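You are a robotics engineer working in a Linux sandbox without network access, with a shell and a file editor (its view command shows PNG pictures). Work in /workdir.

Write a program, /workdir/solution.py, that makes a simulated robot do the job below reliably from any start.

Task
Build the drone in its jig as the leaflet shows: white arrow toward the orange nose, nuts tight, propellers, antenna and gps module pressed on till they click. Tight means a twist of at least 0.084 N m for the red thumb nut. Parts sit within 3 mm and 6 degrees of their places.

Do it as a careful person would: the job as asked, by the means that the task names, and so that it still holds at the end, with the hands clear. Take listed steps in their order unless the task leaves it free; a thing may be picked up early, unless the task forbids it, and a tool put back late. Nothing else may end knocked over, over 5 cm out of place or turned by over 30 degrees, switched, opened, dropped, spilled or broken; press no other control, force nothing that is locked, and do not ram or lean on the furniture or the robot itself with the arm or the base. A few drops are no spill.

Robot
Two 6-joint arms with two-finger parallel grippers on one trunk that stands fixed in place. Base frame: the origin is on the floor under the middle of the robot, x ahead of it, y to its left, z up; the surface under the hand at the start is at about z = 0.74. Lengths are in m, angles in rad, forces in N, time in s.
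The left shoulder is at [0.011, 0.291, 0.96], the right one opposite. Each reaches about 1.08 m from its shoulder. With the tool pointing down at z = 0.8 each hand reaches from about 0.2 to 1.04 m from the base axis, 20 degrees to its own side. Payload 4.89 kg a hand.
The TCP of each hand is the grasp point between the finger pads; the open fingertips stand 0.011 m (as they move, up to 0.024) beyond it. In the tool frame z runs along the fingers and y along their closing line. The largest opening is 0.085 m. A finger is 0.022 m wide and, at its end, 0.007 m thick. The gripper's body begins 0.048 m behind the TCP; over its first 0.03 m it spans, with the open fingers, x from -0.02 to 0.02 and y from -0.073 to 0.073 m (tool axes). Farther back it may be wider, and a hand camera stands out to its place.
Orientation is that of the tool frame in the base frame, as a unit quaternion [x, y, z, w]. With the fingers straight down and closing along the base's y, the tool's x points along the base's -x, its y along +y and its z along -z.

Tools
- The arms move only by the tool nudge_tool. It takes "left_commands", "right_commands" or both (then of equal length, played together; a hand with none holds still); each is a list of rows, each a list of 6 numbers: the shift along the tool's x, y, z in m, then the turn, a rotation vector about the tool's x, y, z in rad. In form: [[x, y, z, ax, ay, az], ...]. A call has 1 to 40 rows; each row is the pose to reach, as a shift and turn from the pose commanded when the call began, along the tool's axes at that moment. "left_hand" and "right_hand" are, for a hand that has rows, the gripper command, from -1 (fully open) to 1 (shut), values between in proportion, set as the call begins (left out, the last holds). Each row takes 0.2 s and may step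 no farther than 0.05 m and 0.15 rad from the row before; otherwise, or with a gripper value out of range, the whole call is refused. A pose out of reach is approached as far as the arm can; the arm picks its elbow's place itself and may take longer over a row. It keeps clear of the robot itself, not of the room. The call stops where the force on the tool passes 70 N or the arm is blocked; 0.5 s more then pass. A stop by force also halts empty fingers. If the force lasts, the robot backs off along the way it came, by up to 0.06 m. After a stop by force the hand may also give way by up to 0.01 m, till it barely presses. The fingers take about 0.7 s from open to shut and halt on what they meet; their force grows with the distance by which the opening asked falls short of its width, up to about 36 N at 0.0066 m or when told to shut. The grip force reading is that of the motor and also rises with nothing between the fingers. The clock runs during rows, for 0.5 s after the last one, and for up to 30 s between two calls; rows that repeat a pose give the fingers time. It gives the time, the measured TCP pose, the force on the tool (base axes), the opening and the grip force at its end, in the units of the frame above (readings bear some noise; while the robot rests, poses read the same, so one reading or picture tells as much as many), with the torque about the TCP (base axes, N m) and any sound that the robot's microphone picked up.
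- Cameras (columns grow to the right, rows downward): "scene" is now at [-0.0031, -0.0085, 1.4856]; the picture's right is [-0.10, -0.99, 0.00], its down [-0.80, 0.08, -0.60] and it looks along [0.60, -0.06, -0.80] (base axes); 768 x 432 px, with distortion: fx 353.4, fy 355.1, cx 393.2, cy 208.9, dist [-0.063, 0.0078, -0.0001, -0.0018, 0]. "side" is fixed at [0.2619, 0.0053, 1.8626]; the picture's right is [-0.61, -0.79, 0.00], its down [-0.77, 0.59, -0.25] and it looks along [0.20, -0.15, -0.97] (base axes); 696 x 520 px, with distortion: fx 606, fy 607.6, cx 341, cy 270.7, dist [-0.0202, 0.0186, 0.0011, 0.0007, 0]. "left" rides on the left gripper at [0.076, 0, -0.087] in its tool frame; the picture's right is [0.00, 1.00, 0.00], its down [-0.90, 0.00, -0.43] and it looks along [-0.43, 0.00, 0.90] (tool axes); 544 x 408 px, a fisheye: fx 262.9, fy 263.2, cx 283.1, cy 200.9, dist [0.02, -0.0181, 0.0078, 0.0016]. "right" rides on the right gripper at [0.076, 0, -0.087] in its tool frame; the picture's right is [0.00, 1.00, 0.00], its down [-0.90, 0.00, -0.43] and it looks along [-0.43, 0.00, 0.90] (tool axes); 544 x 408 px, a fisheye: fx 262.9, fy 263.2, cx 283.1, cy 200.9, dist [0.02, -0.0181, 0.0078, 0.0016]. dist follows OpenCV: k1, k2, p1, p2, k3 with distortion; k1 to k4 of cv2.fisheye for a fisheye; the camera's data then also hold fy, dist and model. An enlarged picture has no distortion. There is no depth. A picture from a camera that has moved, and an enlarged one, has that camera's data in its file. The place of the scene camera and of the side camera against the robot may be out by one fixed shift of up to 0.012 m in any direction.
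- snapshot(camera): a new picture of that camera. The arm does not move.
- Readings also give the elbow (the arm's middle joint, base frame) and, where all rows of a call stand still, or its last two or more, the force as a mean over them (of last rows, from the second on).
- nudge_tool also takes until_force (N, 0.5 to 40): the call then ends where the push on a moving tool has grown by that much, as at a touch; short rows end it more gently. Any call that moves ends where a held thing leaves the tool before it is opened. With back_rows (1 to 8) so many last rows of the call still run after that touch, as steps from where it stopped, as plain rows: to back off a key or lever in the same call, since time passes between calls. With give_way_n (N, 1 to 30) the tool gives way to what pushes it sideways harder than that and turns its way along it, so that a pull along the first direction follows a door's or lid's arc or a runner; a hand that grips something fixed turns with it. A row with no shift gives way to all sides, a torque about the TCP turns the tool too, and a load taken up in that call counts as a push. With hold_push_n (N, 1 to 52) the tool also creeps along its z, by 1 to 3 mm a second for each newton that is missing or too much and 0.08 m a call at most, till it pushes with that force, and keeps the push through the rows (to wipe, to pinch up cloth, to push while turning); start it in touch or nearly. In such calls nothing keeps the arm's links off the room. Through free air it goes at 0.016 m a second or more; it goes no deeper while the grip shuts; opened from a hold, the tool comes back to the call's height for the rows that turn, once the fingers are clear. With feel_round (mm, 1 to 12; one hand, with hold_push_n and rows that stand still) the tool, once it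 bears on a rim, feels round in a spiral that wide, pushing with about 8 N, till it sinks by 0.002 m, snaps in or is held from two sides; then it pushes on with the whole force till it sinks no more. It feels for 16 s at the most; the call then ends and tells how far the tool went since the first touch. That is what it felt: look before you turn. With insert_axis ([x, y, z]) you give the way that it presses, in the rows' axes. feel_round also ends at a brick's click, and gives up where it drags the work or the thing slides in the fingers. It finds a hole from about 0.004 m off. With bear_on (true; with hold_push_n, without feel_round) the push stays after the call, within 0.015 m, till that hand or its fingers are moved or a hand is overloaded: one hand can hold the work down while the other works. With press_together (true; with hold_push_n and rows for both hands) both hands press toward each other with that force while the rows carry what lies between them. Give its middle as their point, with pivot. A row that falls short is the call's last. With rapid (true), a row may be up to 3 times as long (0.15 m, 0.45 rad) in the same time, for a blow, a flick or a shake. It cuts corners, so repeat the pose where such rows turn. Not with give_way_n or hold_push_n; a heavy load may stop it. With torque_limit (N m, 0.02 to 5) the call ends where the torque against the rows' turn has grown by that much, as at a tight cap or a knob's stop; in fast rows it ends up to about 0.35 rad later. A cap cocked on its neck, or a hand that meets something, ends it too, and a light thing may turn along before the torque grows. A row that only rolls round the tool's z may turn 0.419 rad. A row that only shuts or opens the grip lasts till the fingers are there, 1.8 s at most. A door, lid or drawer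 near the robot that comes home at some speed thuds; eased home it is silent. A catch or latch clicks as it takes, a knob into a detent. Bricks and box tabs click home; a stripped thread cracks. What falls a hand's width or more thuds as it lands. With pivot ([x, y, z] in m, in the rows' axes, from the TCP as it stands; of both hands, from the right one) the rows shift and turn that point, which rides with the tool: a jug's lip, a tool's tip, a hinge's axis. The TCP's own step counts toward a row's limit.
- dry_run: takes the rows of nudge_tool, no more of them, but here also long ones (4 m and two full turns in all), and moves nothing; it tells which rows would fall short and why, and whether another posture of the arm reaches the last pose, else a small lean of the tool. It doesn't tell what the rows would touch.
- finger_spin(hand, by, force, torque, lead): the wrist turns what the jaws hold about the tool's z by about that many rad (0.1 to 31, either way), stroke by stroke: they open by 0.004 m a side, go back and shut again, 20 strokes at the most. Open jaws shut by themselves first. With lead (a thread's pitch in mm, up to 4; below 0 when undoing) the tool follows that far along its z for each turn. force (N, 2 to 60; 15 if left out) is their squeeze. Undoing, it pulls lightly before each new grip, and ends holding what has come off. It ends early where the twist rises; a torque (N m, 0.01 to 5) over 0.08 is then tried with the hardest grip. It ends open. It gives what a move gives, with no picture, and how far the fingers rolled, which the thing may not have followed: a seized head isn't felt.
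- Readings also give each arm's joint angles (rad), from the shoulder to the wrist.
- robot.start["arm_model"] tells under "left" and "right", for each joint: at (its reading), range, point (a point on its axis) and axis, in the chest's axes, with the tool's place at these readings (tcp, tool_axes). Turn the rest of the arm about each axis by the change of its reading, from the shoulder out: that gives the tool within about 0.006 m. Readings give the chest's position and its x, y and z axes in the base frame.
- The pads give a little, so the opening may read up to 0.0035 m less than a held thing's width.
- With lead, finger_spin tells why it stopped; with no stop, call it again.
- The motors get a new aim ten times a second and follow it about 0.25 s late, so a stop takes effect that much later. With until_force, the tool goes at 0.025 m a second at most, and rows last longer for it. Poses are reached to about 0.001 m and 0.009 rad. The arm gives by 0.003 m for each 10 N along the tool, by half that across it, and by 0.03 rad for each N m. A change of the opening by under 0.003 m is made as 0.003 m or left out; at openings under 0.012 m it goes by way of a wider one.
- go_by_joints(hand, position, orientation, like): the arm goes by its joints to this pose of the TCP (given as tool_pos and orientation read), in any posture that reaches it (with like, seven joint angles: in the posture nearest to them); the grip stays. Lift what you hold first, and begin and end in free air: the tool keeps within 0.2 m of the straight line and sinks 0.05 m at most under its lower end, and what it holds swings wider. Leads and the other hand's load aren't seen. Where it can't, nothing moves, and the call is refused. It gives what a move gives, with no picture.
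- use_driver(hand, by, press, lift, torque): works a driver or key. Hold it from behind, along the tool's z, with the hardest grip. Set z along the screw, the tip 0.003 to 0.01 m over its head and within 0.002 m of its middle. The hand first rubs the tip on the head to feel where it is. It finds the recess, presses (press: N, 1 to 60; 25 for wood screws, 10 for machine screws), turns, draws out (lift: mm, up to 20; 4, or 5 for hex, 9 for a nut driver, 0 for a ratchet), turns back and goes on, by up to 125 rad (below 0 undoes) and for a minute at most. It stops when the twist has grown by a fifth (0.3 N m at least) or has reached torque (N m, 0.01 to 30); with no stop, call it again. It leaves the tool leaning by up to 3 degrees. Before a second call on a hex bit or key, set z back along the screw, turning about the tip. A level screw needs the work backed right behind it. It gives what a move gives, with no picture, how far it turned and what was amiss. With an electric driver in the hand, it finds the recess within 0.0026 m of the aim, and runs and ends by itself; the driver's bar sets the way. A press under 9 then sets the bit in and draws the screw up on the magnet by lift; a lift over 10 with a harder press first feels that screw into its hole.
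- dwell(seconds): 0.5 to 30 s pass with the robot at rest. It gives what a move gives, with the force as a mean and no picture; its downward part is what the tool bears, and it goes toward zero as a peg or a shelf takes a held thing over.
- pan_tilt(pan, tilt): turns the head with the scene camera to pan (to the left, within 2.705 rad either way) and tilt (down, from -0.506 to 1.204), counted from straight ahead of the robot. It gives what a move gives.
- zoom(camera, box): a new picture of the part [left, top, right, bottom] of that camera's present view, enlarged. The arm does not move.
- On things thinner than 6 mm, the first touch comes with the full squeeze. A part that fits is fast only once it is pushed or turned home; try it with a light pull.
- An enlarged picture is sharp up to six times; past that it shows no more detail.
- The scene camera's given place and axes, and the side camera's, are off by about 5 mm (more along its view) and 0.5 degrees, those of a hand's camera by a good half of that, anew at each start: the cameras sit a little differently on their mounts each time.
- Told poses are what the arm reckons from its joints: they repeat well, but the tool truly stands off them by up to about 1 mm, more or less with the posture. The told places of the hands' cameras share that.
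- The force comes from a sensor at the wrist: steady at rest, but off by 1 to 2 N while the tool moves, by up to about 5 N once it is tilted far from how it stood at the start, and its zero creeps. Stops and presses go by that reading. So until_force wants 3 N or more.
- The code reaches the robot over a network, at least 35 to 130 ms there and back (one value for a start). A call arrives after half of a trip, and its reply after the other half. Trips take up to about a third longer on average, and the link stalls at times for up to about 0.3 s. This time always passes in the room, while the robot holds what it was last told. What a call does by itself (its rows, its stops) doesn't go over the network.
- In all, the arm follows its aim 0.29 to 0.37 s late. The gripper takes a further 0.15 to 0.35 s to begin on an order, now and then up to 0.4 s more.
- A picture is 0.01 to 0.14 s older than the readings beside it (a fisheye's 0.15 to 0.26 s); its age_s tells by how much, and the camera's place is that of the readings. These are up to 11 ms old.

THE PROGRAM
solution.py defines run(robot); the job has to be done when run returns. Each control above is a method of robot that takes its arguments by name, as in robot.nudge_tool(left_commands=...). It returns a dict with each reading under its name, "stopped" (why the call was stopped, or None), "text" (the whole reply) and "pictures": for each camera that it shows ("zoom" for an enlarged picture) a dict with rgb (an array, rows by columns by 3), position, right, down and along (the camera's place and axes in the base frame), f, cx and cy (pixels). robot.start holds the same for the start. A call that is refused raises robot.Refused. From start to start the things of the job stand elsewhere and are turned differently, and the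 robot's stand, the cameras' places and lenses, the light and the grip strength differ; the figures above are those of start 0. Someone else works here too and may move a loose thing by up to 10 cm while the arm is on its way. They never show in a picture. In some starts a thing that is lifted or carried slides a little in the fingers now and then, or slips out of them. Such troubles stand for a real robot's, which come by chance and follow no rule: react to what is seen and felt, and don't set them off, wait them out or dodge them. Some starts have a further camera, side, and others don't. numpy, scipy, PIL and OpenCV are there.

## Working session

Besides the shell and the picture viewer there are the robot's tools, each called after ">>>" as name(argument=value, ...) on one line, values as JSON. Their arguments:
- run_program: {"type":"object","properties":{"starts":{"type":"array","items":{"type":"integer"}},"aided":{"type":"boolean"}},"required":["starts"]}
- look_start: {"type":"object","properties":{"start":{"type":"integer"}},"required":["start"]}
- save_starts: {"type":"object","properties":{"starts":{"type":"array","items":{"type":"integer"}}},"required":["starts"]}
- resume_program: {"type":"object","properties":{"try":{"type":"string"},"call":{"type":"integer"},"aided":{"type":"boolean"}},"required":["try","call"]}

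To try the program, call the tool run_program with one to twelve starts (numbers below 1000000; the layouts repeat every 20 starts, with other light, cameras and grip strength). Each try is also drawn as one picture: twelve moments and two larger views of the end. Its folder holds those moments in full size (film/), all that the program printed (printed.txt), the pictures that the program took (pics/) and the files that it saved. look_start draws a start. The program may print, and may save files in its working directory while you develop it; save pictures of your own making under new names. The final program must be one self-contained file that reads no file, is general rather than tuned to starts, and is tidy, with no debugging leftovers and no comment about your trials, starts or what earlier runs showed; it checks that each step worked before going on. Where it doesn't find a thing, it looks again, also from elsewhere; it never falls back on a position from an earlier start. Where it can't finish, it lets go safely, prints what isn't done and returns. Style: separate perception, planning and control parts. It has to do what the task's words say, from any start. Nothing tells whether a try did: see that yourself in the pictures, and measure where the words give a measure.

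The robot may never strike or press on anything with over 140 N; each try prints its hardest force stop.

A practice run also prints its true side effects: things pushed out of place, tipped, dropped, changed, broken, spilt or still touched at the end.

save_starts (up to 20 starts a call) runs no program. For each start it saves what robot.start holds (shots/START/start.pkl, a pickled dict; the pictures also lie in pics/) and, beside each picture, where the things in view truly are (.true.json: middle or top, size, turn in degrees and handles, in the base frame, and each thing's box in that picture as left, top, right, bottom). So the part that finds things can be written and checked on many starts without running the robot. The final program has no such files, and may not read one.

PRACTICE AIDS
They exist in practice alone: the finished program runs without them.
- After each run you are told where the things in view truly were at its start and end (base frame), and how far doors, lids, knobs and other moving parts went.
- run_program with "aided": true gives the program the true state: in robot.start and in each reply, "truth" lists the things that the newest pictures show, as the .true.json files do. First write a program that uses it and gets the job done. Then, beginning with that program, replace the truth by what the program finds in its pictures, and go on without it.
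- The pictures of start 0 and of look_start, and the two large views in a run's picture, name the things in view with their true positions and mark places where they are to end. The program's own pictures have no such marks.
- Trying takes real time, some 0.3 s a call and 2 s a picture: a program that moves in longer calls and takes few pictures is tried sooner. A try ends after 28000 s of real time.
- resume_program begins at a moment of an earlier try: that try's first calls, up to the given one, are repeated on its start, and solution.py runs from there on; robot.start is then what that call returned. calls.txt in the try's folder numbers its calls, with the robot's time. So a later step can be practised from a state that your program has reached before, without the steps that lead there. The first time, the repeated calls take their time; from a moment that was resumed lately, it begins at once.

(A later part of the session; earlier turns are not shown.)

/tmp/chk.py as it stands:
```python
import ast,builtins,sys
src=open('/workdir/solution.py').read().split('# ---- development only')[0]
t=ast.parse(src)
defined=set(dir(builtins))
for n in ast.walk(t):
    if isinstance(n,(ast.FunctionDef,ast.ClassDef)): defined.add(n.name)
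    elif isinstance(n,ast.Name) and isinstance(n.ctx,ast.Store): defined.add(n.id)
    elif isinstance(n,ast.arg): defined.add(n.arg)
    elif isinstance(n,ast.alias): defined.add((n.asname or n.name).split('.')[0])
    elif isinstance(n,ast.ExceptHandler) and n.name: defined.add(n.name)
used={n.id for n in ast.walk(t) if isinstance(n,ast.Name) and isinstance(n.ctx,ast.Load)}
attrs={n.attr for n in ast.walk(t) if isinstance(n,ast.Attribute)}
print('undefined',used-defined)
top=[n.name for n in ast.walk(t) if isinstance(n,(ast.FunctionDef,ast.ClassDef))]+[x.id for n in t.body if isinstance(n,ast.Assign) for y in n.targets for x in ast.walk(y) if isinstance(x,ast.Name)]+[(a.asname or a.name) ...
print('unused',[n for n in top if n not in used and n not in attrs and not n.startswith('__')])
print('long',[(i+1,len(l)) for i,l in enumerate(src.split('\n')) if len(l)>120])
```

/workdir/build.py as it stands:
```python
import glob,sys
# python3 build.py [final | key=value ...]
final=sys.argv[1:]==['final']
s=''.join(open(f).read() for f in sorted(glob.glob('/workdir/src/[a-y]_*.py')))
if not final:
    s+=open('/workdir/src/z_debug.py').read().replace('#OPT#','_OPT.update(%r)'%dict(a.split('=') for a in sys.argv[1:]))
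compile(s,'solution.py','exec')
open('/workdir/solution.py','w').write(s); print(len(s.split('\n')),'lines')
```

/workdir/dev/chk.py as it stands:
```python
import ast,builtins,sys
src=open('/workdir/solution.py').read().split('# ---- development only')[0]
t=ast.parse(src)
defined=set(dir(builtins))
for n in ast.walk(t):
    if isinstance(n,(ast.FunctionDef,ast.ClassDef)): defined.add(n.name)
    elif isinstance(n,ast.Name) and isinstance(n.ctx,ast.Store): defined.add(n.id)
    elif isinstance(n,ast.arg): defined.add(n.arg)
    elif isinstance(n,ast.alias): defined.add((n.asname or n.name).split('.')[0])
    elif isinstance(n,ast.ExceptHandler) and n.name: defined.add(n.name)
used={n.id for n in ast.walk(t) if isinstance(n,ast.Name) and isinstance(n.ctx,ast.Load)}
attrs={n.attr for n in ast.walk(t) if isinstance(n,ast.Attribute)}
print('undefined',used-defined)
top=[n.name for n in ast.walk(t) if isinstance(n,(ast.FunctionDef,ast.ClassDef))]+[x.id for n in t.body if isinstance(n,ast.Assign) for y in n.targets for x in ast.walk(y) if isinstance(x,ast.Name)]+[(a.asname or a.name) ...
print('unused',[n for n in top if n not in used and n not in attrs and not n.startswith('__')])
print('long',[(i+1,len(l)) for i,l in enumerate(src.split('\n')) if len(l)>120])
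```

>>> run_program(starts=[80,1032,1052,1029,1000,1021,1087,1086,1004,1027,1075,1037])

```text
start 80: the program ran to its end; ended at 1161 s after 529 calls; force stops 0; side effects: none; picture: runs/032_start80/film.png
truly, at the start (base frame, m): motor arm middle [0.425, 0.032, 0.762], turned -60.0 degrees; motor arm middle [0.456, -0.144, 0.765], turned -24.0 degrees; motor arm middle [0.512, -0.007, 0.766], turned -71.0 degrees; motor arm middle [0.694, -0.006, 0.766], turned -40.0 degrees; silver clamp plate middle [0.71, -0.3, 0.76], turned -90.0 degrees; blue speed controller middle [0.521, -0.259, 0.754], turned -147.0 degrees; green flight controller middle [0.517, -0.357, 0.754], turned -113.0 degrees; orange camera pod middle [0.618, -0.298, 0.762], turned -90.0 degrees; teal tail mount middle [0.615, -0.4, 0.762], turned -90.0 degrees; top plate middle [0.71, -0.402, 0.762], turned -90.0 degrees; red thumb nut middle [0.608, -0.189, 0.755], turned -61.0 degrees; red thumb nut middle [0.443, -0.323, 0.755], turned -113.0 degrees; red thumb nut middle [0.46, -0.371, 0.755], turned -90.0 degrees; red thumb nut middle [0.578, -0.219, 0.755], turned 23.0 degrees; white gps module middle [0.513, -0.431, 0.757], turned -88.0 degrees; push-in antenna middle [0.47, -0.492, 0.784], turned -90.0 degrees
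truly, at the end (base frame, m): motor arm middle [0.549, -0.166, 0.771], turned -134.0 degrees; motor arm middle [0.642, -0.166, 0.771], turned -43.0 degrees; motor arm middle [0.549, -0.073, 0.771], turned 135.0 degrees; motor arm middle [0.643, -0.076, 0.771], turned 41.0 degrees; silver clamp plate middle [0.595, -0.119, 0.769], turned -91.0 degrees; blue speed controller middle [0.599, -0.12, 0.775], turned -91.0 degrees; green flight controller middle [0.595, -0.12, 0.784], turned -91.0 degrees; orange camera pod middle [0.548, -0.119, 0.782], turned -91.0 degrees; teal tail mount middle [0.638, -0.12, 0.782], turned -91.0 degrees; top plate middle [0.595, -0.119, 0.798], turned -91.0 degrees; red thumb nut middle [0.626, -0.152, 0.802], turned -108.0 degrees; red thumb nut middle [0.563, -0.087, 0.802], turned -141.0 degrees; red thumb nut middle [0.627, -0.088, 0.802], turned -112.0 degrees; red thumb nut middle [0.562, -0.151, 0.802], turned -23.0 degrees; white gps module middle [0.595, -0.119, 0.804], turned -91.0 degrees; push-in antenna middle [0.646, -0.12, 0.813], turned -61.0 degrees
The drone is built.

start 1032: the program ran to its end; ended at 1228 s after 588 calls; force stops 0; side effects: none; picture: runs/032_start1032/film.png
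truly, at the start (base frame, m): motor arm middle [0.645, 0.163, 0.771], turned 102.0 degrees; motor arm middle [0.706, -0.031, 0.766], turned -93.0 degrees; motor arm middle [0.8, 0.172, 0.771], turned -124.0 degrees; motor arm middle [0.892, 0.137, 0.771], turned 73.0 degrees; silver clamp plate middle [0.91, -0.2, 0.76], turned -90.0 degrees; blue speed controller middle [0.738, -0.162, 0.754], turned -154.0 degrees; green flight controller middle [0.73, -0.27, 0.754], turned -15.0 degrees; orange camera pod middle [0.818, -0.198, 0.762], turned -90.0 degrees; teal tail mount middle [0.81, -0.277, 0.762], turned 17.0 degrees; top plate middle [0.91, -0.302, 0.762], turned -90.0 degrees; red thumb nut middle [0.635, 0.0, 0.755], turned 176.0 degrees; red thumb nut middle [0.64, -0.189, 0.755], turned -35.0 degrees; red thumb nut middle [0.67, -0.13, 0.755], turned -87.0 degrees; red thumb nut middle [0.641, -0.309, 0.755], turned -117.0 degrees; white gps module middle [0.733, -0.318, 0.757], turned -90.0 degrees; push-in antenna middle [0.67, -0.392, 0.784], turned -90.0 degrees
truly, at the end (base frame, m): motor arm middle [0.841, 0.026, 0.771], turned 45.0 degrees; motor arm middle [0.748, 0.026, 0.771], turned 136.0 degrees; motor arm middle [0.841, -0.068, 0.771], turned -46.0 degrees; motor arm middle [0.748, -0.066, 0.771], turned -135.0 degrees; silver clamp plate middle [0.795, -0.02, 0.769], turned 0.0 degrees; blue speed controller middle [0.799, -0.02, 0.775], turned -91.0 degrees; green flight controller middle [0.795, -0.02, 0.784], turned -91.0 degrees; orange camera pod middle [0.748, -0.02, 0.782], turned -91.0 degrees; teal tail mount middle [0.839, -0.021, 0.782], turned -91.0 degrees; top plate middle [0.796, -0.021, 0.798], turned -91.0 degrees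; red thumb nut middle [0.763, 0.012, 0.802], turned 134.0 degrees; red thumb nut middle [0.826, -0.052, 0.802], turned -95.0 degrees; red thumb nut middle [0.762, -0.052, 0.802], turned -150.0 degrees; red thumb nut middle [0.827, 0.012, 0.802], turned -142.0 degrees; white gps module middle [0.796, -0.021, 0.804], turned -91.0 degrees; push-in antenna middle [0.846, -0.021, 0.813], turned -61.0 degrees
The drone is built.

start 1052: the program ran to its end; ended at 1074 s after 524 calls; force stops 0; side effects: none; picture: runs/032_start1052/film.png
truly, at the start (base frame, m): motor arm middle [0.645, 0.163, 0.771], turned 102.0 degrees; motor arm middle [0.706, -0.031, 0.766], turned -93.0 degrees; motor arm middle [0.8, 0.172, 0.771], turned -124.0 degrees; motor arm middle [0.892, 0.137, 0.771], turned 73.0 degrees; silver clamp plate middle [0.91, -0.2, 0.76], turned -90.0 degrees; blue speed controller middle [0.738, -0.162, 0.754], turned -154.0 degrees; green flight controller middle [0.73, -0.27, 0.754], turned -15.0 degrees; orange camera pod middle [0.818, -0.198, 0.762], turned -90.0 degrees; teal tail mount middle [0.81, -0.277, 0.762], turned 17.0 degrees; top plate middle [0.91, -0.302, 0.762], turned -90.0 degrees; red thumb nut middle [0.635, 0.0, 0.755], turned 176.0 degrees; red thumb nut middle [0.64, -0.189, 0.755], turned -35.0 degrees; red thumb nut middle [0.67, -0.13, 0.755], turned -87.0 degrees; red thumb nut middle [0.641, -0.309, 0.755], turned -117.0 degrees; white gps module middle [0.733, -0.318, 0.757], turned -90.0 degrees; push-in antenna middle [0.67, -0.392, 0.784], turned -90.0 degrees
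truly, at the end (base frame, m): motor arm middle [0.842, 0.027, 0.771], turned 45.0 degrees; motor arm middle [0.749, 0.027, 0.771], turned 134.0 degrees; motor arm middle [0.749, -0.066, 0.771], turned -136.0 degrees; motor arm middle [0.841, -0.068, 0.771], turned -45.0 degrees; silver clamp plate middle [0.795, -0.021, 0.769], turned -91.0 degrees; blue speed controller middle [0.799, -0.021, 0.775], turned -91.0 degrees; green flight controller middle [0.795, -0.021, 0.784], turned -91.0 degrees; orange camera pod middle [0.749, -0.02, 0.782], turned -91.0 degrees; teal tail mount middle [0.839, -0.02, 0.782], turned -91.0 degrees; top plate middle [0.796, -0.021, 0.798], turned -91.0 degrees; red thumb nut middle [0.764, 0.012, 0.802], turned 132.0 degrees; red thumb nut middle [0.827, -0.053, 0.802], turned -54.0 degrees; red thumb nut middle [0.763, -0.052, 0.802], turned -145.0 degrees; red thumb nut middle [0.828, 0.011, 0.802], turned -140.0 degrees; white gps module middle [0.796, -0.021, 0.804], turned -91.0 degrees; push-in antenna middle [0.847, -0.021, 0.813], turned -61.0 degrees
The drone is built.

start 1029: the program ran to its end; ended at 1172 s after 595 calls; force stops 0; side effects: none; picture: runs/032_start1029/film.png
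truly, at the start (base frame, m): motor arm middle [0.638, 0.211, 0.766], turned -86.0 degrees; motor arm middle [0.756, 0.235, 0.771], turned 106.0 degrees; motor arm middle [0.82, 0.238, 0.771], turned 90.0 degrees; motor arm middle [0.915, 0.189, 0.766], turned 54.0 degrees; silver clamp plate middle [0.91, -0.15, 0.76], turned -90.0 degrees; blue speed controller middle [0.722, -0.143, 0.754], turned -162.0 degrees; green flight controller middle [0.733, -0.205, 0.754], turned -90.0 degrees; orange camera pod middle [0.813, -0.131, 0.762], turned -1.0 degrees; teal tail mount middle [0.793, -0.209, 0.762], turned 91.0 degrees; top plate middle [0.91, -0.252, 0.762], turned -90.0 degrees; red thumb nut middle [0.684, 0.035, 0.755], turned -41.0 degrees; red thumb nut middle [0.641, -0.269, 0.755], turned 161.0 degrees; red thumb nut middle [0.797, 0.093, 0.755], turned 85.0 degrees; red thumb nut middle [0.692, -0.211, 0.755], turned 75.0 degrees; white gps module middle [0.715, -0.27, 0.757], turned -114.0 degrees; push-in antenna middle [0.67, -0.342, 0.784], turned -90.0 degrees
truly, at the end (base frame, m): motor arm middle [0.747, -0.015, 0.771], turned -137.0 degrees; motor arm middle [0.748, 0.076, 0.771], turned 137.0 degrees; motor arm middle [0.841, 0.076, 0.771], turned 46.0 degrees; motor arm middle [0.841, -0.017, 0.771], turned -45.0 degrees; silver clamp plate middle [0.795, 0.03, 0.769], turned -91.0 degrees; blue speed controller middle [0.799, 0.03, 0.775], turned -91.0 degrees; green flight controller middle [0.795, 0.03, 0.784], turned -91.0 degrees; orange camera pod middle [0.748, 0.031, 0.782], turned -91.0 degrees; teal tail mount middle [0.838, 0.03, 0.782], turned -90.0 degrees; top plate middle [0.796, 0.031, 0.798], turned -91.0 degrees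; red thumb nut middle [0.764, 0.063, 0.802], turned -91.0 degrees; red thumb nut middle [0.826, -0.003, 0.802], turned 128.0 degrees; red thumb nut middle [0.828, 0.061, 0.802], turned -39.0 degrees; red thumb nut middle [0.762, -0.001, 0.802], turned 38.0 degrees; white gps module middle [0.796, 0.031, 0.804], turned -91.0 degrees; push-in antenna middle [0.846, 0.03, 0.813], turned -60.0 degrees
The drone is built.

start 1000: the program ran to its end; ended at 1043 s after 518 calls; force stops 0; side effects: none; picture: runs/032_start1000/film.png
truly, at the start (base frame, m): motor arm middle [0.425, 0.032, 0.762], turned -60.0 degrees; motor arm middle [0.456, -0.144, 0.765], turned -24.0 degrees; motor arm middle [0.512, -0.007, 0.766], turned -71.0 degrees; motor arm middle [0.694, -0.006, 0.766], turned -40.0 degrees; silver clamp plate middle [0.71, -0.3, 0.76], turned -90.0 degrees; blue speed controller middle [0.521, -0.259, 0.754], turned -147.0 degrees; green flight controller middle [0.517, -0.357, 0.754], turned -113.0 degrees; orange camera pod middle [0.618, -0.298, 0.762], turned -90.0 degrees; teal tail mount middle [0.615, -0.4, 0.762], turned -90.0 degrees; top plate middle [0.71, -0.402, 0.762], turned -90.0 degrees; red thumb nut middle [0.608, -0.189, 0.755], turned -61.0 degrees; red thumb nut middle [0.443, -0.323, 0.755], turned -113.0 degrees; red thumb nut middle [0.46, -0.371, 0.755], turned -90.0 degrees; red thumb nut middle [0.578, -0.219, 0.755], turned 23.0 degrees; white gps module middle [0.513, -0.431, 0.757], turned -88.0 degrees; push-in antenna middle [0.47, -0.492, 0.784], turned -90.0 degrees
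truly, at the end (base frame, m): motor arm middle [0.549, -0.168, 0.771], turned -133.0 degrees; motor arm middle [0.641, -0.166, 0.771], turned -44.0 degrees; motor arm middle [0.548, -0.075, 0.771], turned 136.0 degrees; motor arm middle [0.641, -0.074, 0.771], turned 45.0 degrees; silver clamp plate middle [0.594, -0.12, 0.769], turned 0.0 degrees; blue speed controller middle [0.599, -0.121, 0.775], turned -90.0 degrees; green flight controller middle [0.594, -0.121, 0.784], turned -90.0 degrees; orange camera pod middle [0.548, -0.12, 0.782], turned -90.0 degrees; teal tail mount middle [0.638, -0.121, 0.782], turned -90.0 degrees; top plate middle [0.594, -0.12, 0.798], turned -90.0 degrees; red thumb nut middle [0.626, -0.153, 0.802], turned -105.0 degrees; red thumb nut middle [0.562, -0.089, 0.802], turned -141.0 degrees; red thumb nut middle [0.626, -0.089, 0.802], turned -100.0 degrees; red thumb nut middle [0.562, -0.153, 0.802], turned -27.0 degrees; white gps module middle [0.594, -0.12, 0.804], turned -90.0 degrees; push-in antenna middle [0.645, -0.121, 0.813], turned -60.0 degrees
The drone is built.

start 1021: the program ran to its end; ended at 1154 s after 585 calls; force stops 0; side effects: none; picture: runs/032_start1021/film.png
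truly, at the start (base frame, m): motor arm middle [0.716, 0.011, 0.766], turned -6.0 degrees; motor arm middle [0.745, 0.138, 0.771], turned 90.0 degrees; motor arm middle [0.8, 0.188, 0.766], turned -89.0 degrees; motor arm middle [0.915, 0.169, 0.766], turned 156.0 degrees; silver clamp plate middle [0.91, -0.25, 0.76], turned -90.0 degrees; blue speed controller middle [0.712, -0.208, 0.754], turned 145.0 degrees; green flight controller middle [0.733, -0.305, 0.754], turned -90.0 degrees; orange camera pod middle [0.818, -0.248, 0.762], turned -90.0 degrees; teal tail mount middle [0.814, -0.35, 0.762], turned -90.0 degrees; top plate middle [0.91, -0.352, 0.762], turned -90.0 degrees; red thumb nut middle [0.794, -0.131, 0.755], turned 156.0 degrees; red thumb nut middle [0.692, -0.362, 0.755], turned 140.0 degrees; red thumb nut middle [0.675, -0.33, 0.755], turned 79.0 degrees; red thumb nut middle [0.645, -0.28, 0.755], turned -64.0 degrees; white gps module middle [0.733, -0.368, 0.757], turned -90.0 degrees; push-in antenna middle [0.67, -0.442, 0.784], turned -90.0 degrees
truly, at the end (base frame, m): motor arm middle [0.749, -0.024, 0.771], turned 136.0 degrees; motor arm middle [0.75, -0.116, 0.771], turned -134.0 degrees; motor arm middle [0.842, -0.024, 0.771], turned 45.0 degrees; motor arm middle [0.842, -0.116, 0.771], turned -45.0 degrees; silver clamp plate middle [0.796, -0.07, 0.769], turned -90.0 degrees; blue speed controller middle [0.799, -0.07, 0.775], turned -90.0 degrees; green flight controller middle [0.795, -0.07, 0.784], turned -90.0 degrees; orange camera pod middle [0.749, -0.07, 0.782], turned -90.0 degrees; teal tail mount middle [0.839, -0.069, 0.782], turned -90.0 degrees; top plate middle [0.796, -0.071, 0.798], turned -90.0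 degrees; red thumb nut middle [0.828, -0.102, 0.802], turned 107.0 degrees; red thumb nut middle [0.828, -0.038, 0.802], turned 123.0 degrees; red thumb nut middle [0.764, -0.038, 0.802], turned 50.0 degrees; red thumb nut middle [0.764, -0.102, 0.802], turned -112.0 degrees; white gps module middle [0.796, -0.071, 0.804], turned -90.0 degrees; push-in antenna middle [0.847, -0.069, 0.813], turned -60.0 degrees
The drone is built.

start 1087: the program ran to its end; ended at 1241 s after 606 calls; force stops 0; side effects: none; picture: runs/032_start1087/film.png
truly, at the start (base frame, m): motor arm middle [0.621, 0.296, 0.762], turned -63.0 degrees; motor arm middle [0.633, 0.098, 0.762], turned 40.0 degrees; motor arm middle [0.766, 0.243, 0.766], turned 8.0 degrees; motor arm middle [0.922, 0.484, 0.756], turned 177.0 degrees; silver clamp plate middle [0.91, -0.15, 0.76], turned -90.0 degrees; blue speed controller middle [0.737, -0.132, 0.754], turned -90.0 degrees; green flight controller middle [0.728, -0.197, 0.754], turned 127.0 degrees; orange camera pod middle [0.818, -0.148, 0.762], turned -90.0 degrees; teal tail mount middle [0.814, -0.25, 0.762], turned -90.0 degrees; top plate middle [0.91, -0.252, 0.762], turned -90.0 degrees; red thumb nut middle [0.789, -0.042, 0.755], turned -164.0 degrees; red thumb nut middle [0.672, -0.088, 0.755], turned -111.0 degrees; red thumb nut middle [0.653, 0.013, 0.755], turned 56.0 degrees; red thumb nut middle [0.639, -0.297, 0.755], turned 121.0 degrees; white gps module middle [0.733, -0.268, 0.757], turned -90.0 degrees; push-in antenna middle [0.67, -0.342, 0.784], turned -90.0 degrees
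truly, at the end (base frame, m): motor arm middle [0.842, 0.075, 0.771], turned 45.0 degrees; motor arm middle [0.749, -0.018, 0.771], turned -135.0 degrees; motor arm middle [0.75, 0.076, 0.771], turned 134.0 degrees; motor arm middle [0.842, -0.018, 0.771], turned -46.0 degrees; silver clamp plate middle [0.796, 0.029, 0.769], turned -90.0 degrees; blue speed controller middle [0.8, 0.029, 0.775], turned -90.0 degrees; green flight controller middle [0.796, 0.029, 0.784], turned -90.0 degrees; orange camera pod middle [0.749, 0.029, 0.782], turned -90.0 degrees; teal tail mount middle [0.839, 0.029, 0.782], turned -90.0 degrees; top plate middle [0.797, 0.029, 0.798], turned -90.0 degrees; red thumb nut middle [0.764, -0.003, 0.802], turned 139.0 degrees; red thumb nut middle [0.828, -0.003, 0.802], turned -157.0 degrees; red thumb nut middle [0.764, 0.061, 0.802], turned 0.0 degrees; red thumb nut middle [0.828, 0.061, 0.802], turned 90.0 degrees; white gps module middle [0.797, 0.029, 0.804], turned -90.0 degrees; push-in antenna middle [0.847, 0.029, 0.813], turned -59.0 degrees
The drone is built.

start 1086: the program ran to its end; ended at 1218 s after 574 calls; force stops 0; side effects: none; picture: runs/032_start1086/film.png
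truly, at the start (base frame, m): motor arm middle [0.537, 0.089, 0.762], turned -17.0 degrees; motor arm middle [0.551, 0.234, 0.766], turned -59.0 degrees; motor arm middle [0.705, 0.14, 0.771], turned 98.0 degrees; motor arm middle [0.821, 0.214, 0.766], turned 143.0 degrees; silver clamp plate middle [0.81, -0.2, 0.76], turned -90.0 degrees; blue speed controller middle [0.64, -0.134, 0.754], turned 138.0 degrees; green flight controller middle [0.633, -0.255, 0.754], turned -90.0 degrees; orange camera pod middle [0.718, -0.198, 0.762], turned -90.0 degrees; teal tail mount middle [0.714, -0.3, 0.762], turned -90.0 degrees; top plate middle [0.81, -0.302, 0.762], turned -90.0 degrees; red thumb nut middle [0.567, -0.105, 0.755], turned 71.0 degrees; red thumb nut middle [0.638, 0.073, 0.755], turned 131.0 degrees; red thumb nut middle [0.579, -0.041, 0.755], turned 130.0 degrees; red thumb nut middle [0.583, -0.239, 0.755], turned -161.0 degrees; white gps module middle [0.659, -0.306, 0.757], turned -90.0 degrees; push-in antenna middle [0.57, -0.392, 0.784], turned -90.0 degrees
truly, at the end (base frame, m): motor arm middle [0.742, 0.026, 0.771], turned 45.0 degrees; motor arm middle [0.741, -0.067, 0.771], turned -44.0 degrees; motor arm middle [0.649, -0.067, 0.771], turned -135.0 degrees; motor arm middle [0.649, 0.026, 0.771], turned 134.0 degrees; silver clamp plate middle [0.695, -0.021, 0.769], turned -90.0 degrees; blue speed controller middle [0.699, -0.021, 0.775], turned -90.0 degrees; green flight controller middle [0.695, -0.021, 0.784], turned -90.0 degrees; orange camera pod middle [0.648, -0.02, 0.782], turned -90.0 degrees; teal tail mount middle [0.739, -0.021, 0.782], turned -90.0 degrees; top plate middle [0.696, -0.02, 0.798], turned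 -90.0 degrees; red thumb nut middle [0.663, 0.012, 0.802], turned 34.0 degrees; red thumb nut middle [0.727, 0.011, 0.802], turned 83.0 degrees; red thumb nut middle [0.663, -0.052, 0.802], turned 72.0 degrees; red thumb nut middle [0.727, -0.053, 0.802], turned 172.0 degrees; white gps module middle [0.696, -0.02, 0.804], turned -90.0 degrees; push-in antenna middle [0.746, -0.021, 0.813], turned -60.0 degrees
The drone is built.

start 1004: the program ran to its end; ended at 1175 s after 560 calls; force stops 0; side effects: none; picture: runs/032_start1004/film.png
truly, at the start (base frame, m): motor arm middle [0.682, 0.112, 0.771], turned -108.0 degrees; motor arm middle [0.751, 0.118, 0.771], turned -79.0 degrees; motor arm middle [0.82, 0.188, 0.771], turned 90.0 degrees; motor arm middle [0.951, 0.246, 0.76], turned 30.0 degrees; silver clamp plate middle [0.91, -0.2, 0.76], turned -90.0 degrees; blue speed controller middle [0.737, -0.182, 0.754], turned -90.0 degrees; green flight controller middle [0.733, -0.255, 0.754], turned -90.0 degrees; orange camera pod middle [0.818, -0.198, 0.762], turned -90.0 degrees; teal tail mount middle [0.814, -0.3, 0.762], turned -90.0 degrees; top plate middle [0.91, -0.302, 0.762], turned -90.0 degrees; red thumb nut middle [0.675, 0.001, 0.755], turned -142.0 degrees; red thumb nut middle [0.668, -0.308, 0.755], turned -106.0 degrees; red thumb nut middle [0.702, -0.077, 0.755], turned 95.0 degrees; red thumb nut middle [0.692, -0.275, 0.755], turned 20.0 degrees; white gps module middle [0.767, -0.332, 0.757], turned 29.0 degrees; push-in antenna middle [0.67, -0.392, 0.784], turned -90.0 degrees
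truly, at the end (base frame, m): motor arm middle [0.841, 0.026, 0.771], turned 44.0 degrees; motor arm middle [0.747, 0.025, 0.771], turned 136.0 degrees; motor arm middle [0.841, -0.068, 0.771], turned -46.0 degrees; motor arm middle [0.748, -0.068, 0.771], turned -133.0 degrees; silver clamp plate middle [0.794, -0.021, 0.769], turned 0.0 degrees; blue speed controller middle [0.799, -0.021, 0.775], turned -92.0 degrees; green flight controller middle [0.794, -0.021, 0.784], turned -92.0 degrees; orange camera pod middle [0.748, -0.02, 0.782], turned -90.0 degrees; teal tail mount middle [0.838, -0.021, 0.782], turned -91.0 degrees; top plate middle [0.795, -0.021, 0.798], turned -90.0 degrees; red thumb nut middle [0.763, 0.012, 0.802], turned -177.0 degrees; red thumb nut middle [0.827, 0.011, 0.802], turned -137.0 degrees; red thumb nut middle [0.762, -0.052, 0.802], turned 34.0 degrees; red thumb nut middle [0.826, -0.053, 0.802], turned -7.0 degrees; white gps module middle [0.795, -0.021, 0.804], turned 0.0 degrees; push-in antenna middle [0.846, -0.021, 0.813], turned -61.0 degrees
The drone is built.

start 1027: the program ran to its end; ended at 1228 s after 583 calls; force stops 0; side effects: none; picture: runs/032_start1027/film.png
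truly, at the start (base frame, m): motor arm middle [0.621, 0.296, 0.762], turned -63.0 degrees; motor arm middle [0.633, 0.098, 0.762], turned 40.0 degrees; motor arm middle [0.766, 0.243, 0.766], turned 8.0 degrees; motor arm middle [0.922, 0.484, 0.756], turned 177.0 degrees; silver clamp plate middle [0.91, -0.15, 0.76], turned -90.0 degrees; blue speed controller middle [0.737, -0.132, 0.754], turned -90.0 degrees; green flight controller middle [0.728, -0.197, 0.754], turned 127.0 degrees; orange camera pod middle [0.818, -0.148, 0.762], turned -90.0 degrees; teal tail mount middle [0.814, -0.25, 0.762], turned -90.0 degrees; top plate middle [0.91, -0.252, 0.762], turned -90.0 degrees; red thumb nut middle [0.789, -0.042, 0.755], turned -164.0 degrees; red thumb nut middle [0.672, -0.088, 0.755], turned -111.0 degrees; red thumb nut middle [0.653, 0.013, 0.755], turned 56.0 degrees; red thumb nut middle [0.639, -0.297, 0.755], turned 121.0 degrees; white gps module middle [0.733, -0.268, 0.757], turned -90.0 degrees; push-in antenna middle [0.67, -0.342, 0.784], turned -90.0 degrees
truly, at the end (base frame, m): motor arm middle [0.841, 0.077, 0.771], turned 45.0 degrees; motor arm middle [0.749, -0.016, 0.771], turned -135.0 degrees; motor arm middle [0.749, 0.077, 0.771], turned 134.0 degrees; motor arm middle [0.842, -0.016, 0.771], turned -45.0 degrees; silver clamp plate middle [0.795, 0.031, 0.769], turned -90.0 degrees; blue speed controller middle [0.8, 0.03, 0.775], turned -90.0 degrees; green flight controller middle [0.796, 0.03, 0.784], turned -90.0 degrees; orange camera pod middle [0.748, 0.031, 0.782], turned -90.0 degrees; teal tail mount middle [0.839, 0.03, 0.782], turned -90.0 degrees; top plate middle [0.796, 0.03, 0.798], turned -90.0 degrees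; red thumb nut middle [0.763, -0.002, 0.802], turned 142.0 degrees; red thumb nut middle [0.827, -0.002, 0.802], turned -160.0 degrees; red thumb nut middle [0.763, 0.062, 0.802], turned 1.0 degrees; red thumb nut middle [0.827, 0.062, 0.802], turned -20.0 degrees; white gps module middle [0.796, 0.03, 0.804], turned -91.0 degrees; push-in antenna middle [0.846, 0.03, 0.812], turned -59.0 degrees
The drone is built.

start 1075: the program ran to its end; ended at 1199 s after 570 calls; force stops 0; side effects: none; picture: runs/032_start1075/film.png
truly, at the start (base frame, m): motor arm middle [0.607, 0.263, 0.771], turned -31.0 degrees; motor arm middle [0.695, 0.288, 0.771], turned 90.0 degrees; motor arm middle [0.769, 0.248, 0.771], turned 131.0 degrees; motor arm middle [0.876, 0.186, 0.766], turned -106.0 degrees; silver clamp plate middle [0.86, -0.1, 0.76], turned -90.0 degrees; blue speed controller middle [0.687, -0.082, 0.754], turned -90.0 degrees; green flight controller middle [0.683, -0.155, 0.754], turned -90.0 degrees; orange camera pod middle [0.769, -0.072, 0.762], turned -118.0 degrees; teal tail mount middle [0.766, -0.19, 0.762], turned 80.0 degrees; top plate middle [0.86, -0.202, 0.762], turned -90.0 degrees; red thumb nut middle [0.617, 0.172, 0.755], turned -5.0 degrees; red thumb nut middle [0.701, 0.01, 0.755], turned 34.0 degrees; red thumb nut middle [0.657, 0.008, 0.755], turned 96.0 degrees; red thumb nut middle [0.619, -0.137, 0.755], turned 2.0 degrees; white gps module middle [0.706, -0.219, 0.757], turned 94.0 degrees; push-in antenna middle [0.62, -0.292, 0.784], turned -90.0 degrees
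truly, at the end (base frame, m): motor arm middle [0.791, 0.034, 0.771], turned -45.0 degrees; motor arm middle [0.699, 0.126, 0.771], turned 134.0 degrees; motor arm middle [0.697, 0.034, 0.771], turned -136.0 degrees; motor arm middle [0.79, 0.126, 0.771], turned 46.0 degrees; silver clamp plate middle [0.744, 0.08, 0.769], turned -1.0 degrees; blue speed controller middle [0.749, 0.079, 0.775], turned -91.0 degrees; green flight controller middle [0.744, 0.079, 0.784], turned -91.0 degrees; orange camera pod middle [0.698, 0.08, 0.782], turned -90.0 degrees; teal tail mount middle [0.787, 0.079, 0.782], turned -90.0 degrees; top plate middle [0.745, 0.079, 0.798], turned -90.0 degrees; red thumb nut middle [0.712, 0.112, 0.802], turned -44.0 degrees; red thumb nut middle [0.712, 0.048, 0.802], turned 8.0 degrees; red thumb nut middle [0.776, 0.048, 0.802], turned 36.0 degrees; red thumb nut middle [0.776, 0.112, 0.802], turned -46.0 degrees; white gps module middle [0.745, 0.079, 0.804], turned 90.0 degrees; push-in antenna middle [0.795, 0.079, 0.813], turned -60.0 degrees
The drone is built.

start 1037: the program ran to its end; ended at 1121 s after 512 calls; force stops 0; side effects: none; picture: runs/032_start1037/film.png
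truly, at the start (base frame, m): motor arm middle [0.587, -0.011, 0.766], turned 124.0 degrees; motor arm middle [0.645, 0.138, 0.771], turned 90.0 degrees; motor arm middle [0.726, 0.195, 0.766], turned -113.0 degrees; motor arm middle [0.816, 0.023, 0.766], turned -84.0 degrees; silver clamp plate middle [0.81, -0.25, 0.76], turned -90.0 degrees; blue speed controller middle [0.637, -0.232, 0.754], turned -90.0 degrees; green flight controller middle [0.623, -0.297, 0.754], turned 54.0 degrees; orange camera pod middle [0.718, -0.208, 0.762], turned 52.0 degrees; teal tail mount middle [0.7, -0.338, 0.762], turned -98.0 degrees; top plate middle [0.81, -0.352, 0.762], turned -90.0 degrees; red thumb nut middle [0.728, -0.146, 0.755], turned -177.0 degrees; red thumb nut middle [0.548, -0.083, 0.755], turned -175.0 degrees; red thumb nut middle [0.539, -0.151, 0.755], turned 94.0 degrees; red thumb nut middle [0.568, -0.323, 0.755], turned -79.0 degrees; white gps module middle [0.633, -0.368, 0.757], turned -90.0 degrees; push-in antenna middle [0.57, -0.442, 0.784], turned -90.0 degrees
truly, at the end (base frame, m): motor arm middle [0.649, -0.023, 0.771], turned 135.0 degrees; motor arm middle [0.742, -0.022, 0.771], turned 45.0 degrees; motor arm middle [0.648, -0.115, 0.771], turned -136.0 degrees; motor arm middle [0.741, -0.116, 0.771], turned -45.0 degrees; silver clamp plate middle [0.695, -0.069, 0.769], turned 0.0 degrees; blue speed controller middle [0.699, -0.07, 0.775], turned -90.0 degrees; green flight controller middle [0.695, -0.07, 0.784], turned -90.0 degrees; orange camera pod middle [0.648, -0.069, 0.782], turned -90.0 degrees; teal tail mount middle [0.738, -0.07, 0.782], turned -90.0 degrees; top plate middle [0.696, -0.07, 0.798], turned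 -90.0 degrees; red thumb nut middle [0.727, -0.102, 0.802], turned 159.0 degrees; red thumb nut middle [0.663, -0.101, 0.802], turned 95.0 degrees; red thumb nut middle [0.663, -0.037, 0.802], turned 8.0 degrees; red thumb nut middle [0.727, -0.038, 0.802], turned -94.0 degrees; white gps module middle [0.696, -0.07, 0.804], turned -90.0 degrees; push-in antenna middle [0.746, -0.07, 0.813], turned -60.0 degrees
The drone is built.
```

```bash
cd /workdir && python3 build.py final && python3 dev/chk.py; wc -l solution.py; grep -h AUDIT runs/032_start*/log.txt | cut -c1-140 | head -70
```

```text
2252 lines
undefined set()
unused []
long []
2251 solution.py
[495] AUDIT nut 0 at -33 rolled 0.0 wrist 1.2 the twist at the wrist rose to the torque asked for
[501] AUDIT nut 1 at 31 rolled 0.0 wrist -1.6 the twist at the wrist rose to the torque asked for
[507] AUDIT nut 2 at 33 rolled 0.122 wrist -7.4 the twist at the wrist rose to the torque asked for
[513] AUDIT nut 3 at -33 rolled 0.0 wrist -3.4 the twist at the wrist rose to the torque asked for
[536] AUDIT nut 0 at 32 rolled 0.122 wrist -9.2 the twist at the wrist rose to the torque asked for
[543] AUDIT nut 1 at 31 rolled 0.0 wrist 0.4 the twist at the wrist rose to the torque asked for
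[549] AUDIT nut 2 at -32 rolled 0.0 wrist -4.0 the twist at the wrist rose to the torque asked for
[555] AUDIT nut 3 at -33 rolled 0.017 wrist -3.4 the twist at the wrist rose to the torque asked for
[562] AUDIT nut 0 at -33 rolled 0.14 wrist -14.9 the twist at the wrist rose to the torque asked for
[568] AUDIT nut 1 at 33 rolled 0.017 wrist -4.3 the twist at the wrist rose to the torque asked for
[574] AUDIT nut 2 at -33 rolled 0.0 wrist -0.0 the twist at the wrist rose to the torque asked for
[580] AUDIT nut 3 at 32 rolled 0.227 wrist -18.4 the twist at the wrist rose to the torque asked for
[560] AUDIT nut 0 at -32 rolled 0.017 wrist -4.5 the twist at the wrist rose to the torque asked for
[566] AUDIT nut 1 at -33 rolled 0.017 wrist -0.4 the twist at the wrist rose to the torque asked for
[572] AUDIT nut 2 at 30 rolled 0.122 wrist -17.2 the twist at the wrist rose to the torque asked for
[578] AUDIT nut 3 at 31 rolled 0.017 wrist -0.5 the twist at the wrist rose to the torque asked for
[572] AUDIT nut 0 at 30 rolled 0.0 wrist 0.7 the twist at the wrist rose to the torque asked for
[578] AUDIT nut 1 at -33 rolled 0.105 wrist -13.0 the twist at the wrist rose to the torque asked for
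[584] AUDIT nut 2 at -31 rolled 0.105 wrist -7.3 the twist at the wrist rose to the torque asked for
[590] AUDIT nut 3 at 32 rolled 0.0 wrist -0.8 the twist at the wrist rose to the torque asked for
[564] AUDIT nut 0 at -32 rolled 0.0 wrist -7.3 the twist at the wrist rose to the torque asked for
[571] AUDIT nut 1 at 31 rolled 0.0 wrist 0.5 the twist at the wrist rose to the torque asked for
[577] AUDIT nut 2 at 32 rolled 0.105 wrist -13.8 the twist at the wrist rose to the torque asked for
[583] AUDIT nut 3 at -32 rolled 0.105 wrist -6.6 the twist at the wrist rose to the torque asked for
[489] AUDIT nut 0 at 32 rolled 0.105 wrist -10.5 the twist at the wrist rose to the torque asked for
[495] AUDIT nut 1 at -33 rolled 0.0 wrist 0.5 the twist at the wrist rose to the torque asked for
[501] AUDIT nut 2 at -32 rolled 0.0 wrist 0.0 the twist at the wrist rose to the torque asked for
[507] AUDIT nut 3 at 33 rolled 0.0 wrist -0.5 the twist at the wrist rose to the torque asked for
[500] AUDIT nut 0 at 33 rolled 0.122 wrist -11.1 the twist at the wrist rose to the torque asked for
[506] AUDIT nut 1 at -31 rolled 0.105 wrist -9.2 the twist at the wrist rose to the torque asked for
[513] AUDIT nut 2 at 31 rolled 0.0 wrist -0.2 the twist at the wrist rose to the torque asked for
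[519] AUDIT nut 3 at -32 rolled 0.017 wrist -2.1 the twist at the wrist rose to the torque asked for
[547] AUDIT nut 0 at 31 rolled 0.105 wrist -7.8 the twist at the wrist rose to the torque asked for
[553] AUDIT nut 1 at 31 rolled 0.0 wrist -0.6 the twist at the wrist rose to the torque asked for
[559] AUDIT nut 2 at -32 rolled 0.0 wrist 0.2 the twist at the wrist rose to the torque asked for
[565] AUDIT nut 3 at -33 rolled 0.017 wrist -5.2 the twist at the wrist rose to the torque asked for
[551] AUDIT nut 0 at -31 rolled 0.122 wrist -18.2 the twist at the wrist rose to the torque asked for
[557] AUDIT nut 1 at -32 rolled 0.122 wrist -10.6 the twist at the wrist rose to the torque asked for
[563] AUDIT nut 2 at 31 rolled 0.0 wrist -1.0 the twist at the wrist rose to the torque asked for
[569] AUDIT nut 3 at 32 rolled 0.122 wrist -14.4 the twist at the wrist rose to the torque asked for
[583] AUDIT nut 0 at -32 rolled 0.0 wrist -6.5 the twist at the wrist rose to the torque asked for
[589] AUDIT nut 1 at 32 rolled 0.087 wrist -7.3 the twist at the wrist rose to the torque asked for
[595] AUDIT nut 2 at 31 rolled 0.209 wrist -13.1 the twist at the wrist rose to the torque asked for
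[601] AUDIT nut 3 at -33 rolled 0.0 wrist -3.7 the twist at the wrist rose to the torque asked for
[506] AUDIT nut 0 at -33 rolled 0.0 wrist -0.3 the twist at the wrist rose to the torque asked for
[512] AUDIT nut 1 at 32 rolled 0.105 wrist -14.5 the twist at the wrist rose to the torque asked for
[518] AUDIT nut 2 at 33 rolled 0.105 wrist -9.3 the twist at the wrist rose to the torque asked for
[524] AUDIT nut 3 at -32 rolled 0.0 wrist 0.1 the twist at the wrist rose to the torque asked for
```

```bash
cd /workdir && python3 dev/sm.py 032 | cut -c1-300 | head -80; for d in runs/032_start*; do echo $d $(grep -c 'TEXT.*snap' $d/log.txt); done
```

```text
032_start80 aaaaCEFP[178:gap32.7]TOnn[270:gap8.3]~nnGAp[431:gap6.9]ypy The drone is built. cpu 26 real 2561
032_start1000 aaaaCEFPTOnnnnGApypy The drone is built. cpu 32 real 2320
032_start1004 aaa^9 na^9 CEFPTOn[254:gap7.9]~n[293:gap6.4]~n[333:gap9.0]nGA^9 pyyp^9 [521:gap7.6]~ The drone is built. cpu 32 real 2742
032_start1021 aaaa^9 a^17 CEFPT <203:tail mount has moved> TO[251:gap9.7]nn[309:gap9.0]~n[352:gap9.6]~n[397:gap8.6]~GApyyp^9  The drone is built. cpu 26 real 2620
032_start1027 aa^9 aaa^9 CEFPT^9 Onnnnn <347:thumb nut has moved> nGA^9 p <443:pink propeller has slipped out of fingers> pyy[522:gap7.9]p The drone is built. cpu 42 real 2667
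032_start1029 aaaa <98:motor arm has slipped out of fingers> aCEFPT^9 [236:gap31.9]~Onn[314:gap9.0]~nnG[428:gap2.6]A^9 pyy^9 p^14 p The drone is built. cpu 36 real 2658
032_start1032 aaa <77:motor arm has slipped out of fingers> a^9 aCEFPTOnn[305:gap8.5]~n[351:gap8.6]n[392:gap8.8]GAp[478:gap7.5]yyp^9  The drone is built. cpu 45 real 2728
032_start1037 aaaaCEFPTOnnnn[333:gap8.4]~GApypy^9  The drone is built. cpu 19 real 2470
032_start1052 aaa^9 aCEFP[178:gap32.8]TOnnnnGApyyp^9  The drone is built. cpu 22 real 2425
032_start1075 a <29:motor arm has moved> aaanna <132:fingers met something on their way to motor arm> aCEFPTOnnnnGA^9 pyyp The drone is built. cpu 29 real 2525
032_start1086 a^9 a <52:motor arm has slipped out of fingers> anaEaCEFPTOnnnn[394:gap9.5]GApypy The drone is built. cpu 55 real 2616
032_start1087 aa^9 a[87:gap29.7]a <104:fingers met something on their way to motor arm> a <122:fingers met something on their way to motor arm> aa^9 CEFP[239:gap21.5]T^9 Onnn[371:gap9.5]~nnGA^9 pyy^9 p The drone is built. cpu 40 real 2610
runs/032_start1000 6
runs/032_start1004 6
runs/032_start1021 6
runs/032_start1027 6
runs/032_start1029 6
runs/032_start1032 6
runs/032_start1037 6
runs/032_start1052 6
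runs/032_start1075 6
runs/032_start1086 6
runs/032_start1087 6
runs/032_start80 6
```

```bash
cd /workdir && grep -n "AUDIT" -B28 -A8 src/z_debug.py | head -90
```

```text
104-def _hfollow(self, corners, opening=None, within=6.0):
105-    it, f, names = self.item, _sys._getframe(1), []
106-    while f: names.append(f.f_code.co_name); f = f.f_back
107-    if it and _OPT['drops'] and 'bring' in names and names[0] in ('travel', 'hover') and not hasattr(it, 'tried') and _OPT['only'] in it.shape.name:
108-        it.tried = True
109-        rng = _D.setdefault('rng', np.random.default_rng(int(abs(self.lens.rgb.sum()) % 100000)))
110-        if rng.random() < float(_OPT['drops']) and _D['k'] < int(_OPT['most']):
111-            _D['k'] += 1
112-            poses = paced([self.pose, *corners], 25, 0.2)
113-            k = max(0, len(poses) - 1 - int(rng.uniform(0, 1) * min(len(poses), 9)))
114-            if k: _follow(self, poses[:k], None, np.inf)
115-            _L(f"   DROP {it.shape.name} row {k}/{len(poses)} at {_show(self.pose @ self.held)}")
116-            self.item = None
117-            self.play((poses[k:] + poses[-1:] * 4)[:4], self.opening + 9, rapid=True)
118-            it.pose = self.pose @ self.held
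119-            raise Dropped(it)
120-    return _follow(self, corners, opening, within)
121-Hand.follow = _hfollow
122-if _OPT['quick']:
123-    Job.screw_down = lambda self, hand, seat: None
124-    _sits = sits
125-    sits = lambda shape, where, seat: _sits(shape, where, seat) or shape is NUT and _sits(shape, shift(z=-3) @ where, seat)
126-_withdraw = Job.withdraw
127-def _audit(self):
128-    if _OPT['audit'] and not _D.get('audited'):
129-        _D['audited'] = True
130-        for k, item in enumerate([i for i in self.bench.mounted if i.shape is NUT]):
131-            plan = next(p for p in ways_to_take(self.bench, self.bench.heights([item]), self.hands, item) if p.grip.mounts and lean(p.grasp) < 0.1)
132:            if plan.cost > 15: _L(f"AUDIT nut {k} cramped {plan.cost:.1f}"); continue
133-            hand = plan.hand; self.make_room(hand)
134-            hand.travel(self.bench, raised(plan.grasp, 20), 20)
135-            hand.follow([raised(plan.grasp, 20)])
136-            hand.advance((plan.grasp - hand.pose)[:3, 3], 6, pace=3)
137-            h0 = heading(hand.pose)
138-            r = self.rig.call('finger_spin', hand=hand.name, by=0.4, force=20, torque=0.11, lead=0.7)
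139:            _L(f"AUDIT nut {k} at {hand.pose[0, 3] - self.jig[0, 3]:.0f} rolled {r['fingers rolled']} wrist {np.degrees(wrap(heading(hand.pose) - h0)):.1f} {(r['stopped'] or '')[:60]}")
140-            hand.let_go(30)
141-    _withdraw(self)
142-Job.withdraw = _audit
143-_run = run
144-def run(robot):
145-    if _OPT['resume']:
146-        st = _pk.load(open(_os.path.dirname(_os.path.dirname(_OPT['resume'])) + '/start.pkl', 'rb'))
147-        now = dict(robot.start); robot.start.update(st)
```

```bash
cd /workdir && grep -n "def .*nut\|def tighten\|def screw\|def spin\|finger_spin\|TIGHT\|NUT_" src/*.py | head -60
```

```text
src/a_geometry.py:36:def spin(angle):
src/b_kit.py:331:def make_nut():
src/e_control.py:175:    def spin(self, angle, torque, lead):
src/e_control.py:177:        reply = self.rig.call("finger_spin", hand=self.name, by=angle, force=20, torque=torque, lead=lead)
src/f_job.py:9:TIGHT = 0.084           # N m
src/f_job.py:10:TORQUES = TIGHT * np.array([2, 2, 2, 1.7, 1.4, 1.4])        # for each go at a nut: less, should the pads slip
src/f_job.py:277:    def screw_down(self, hand, seat):
src/z_debug.py:138:            r = self.rig.call('finger_spin', hand=hand.name, by=0.4, force=20, torque=0.11, lead=0.7)
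```

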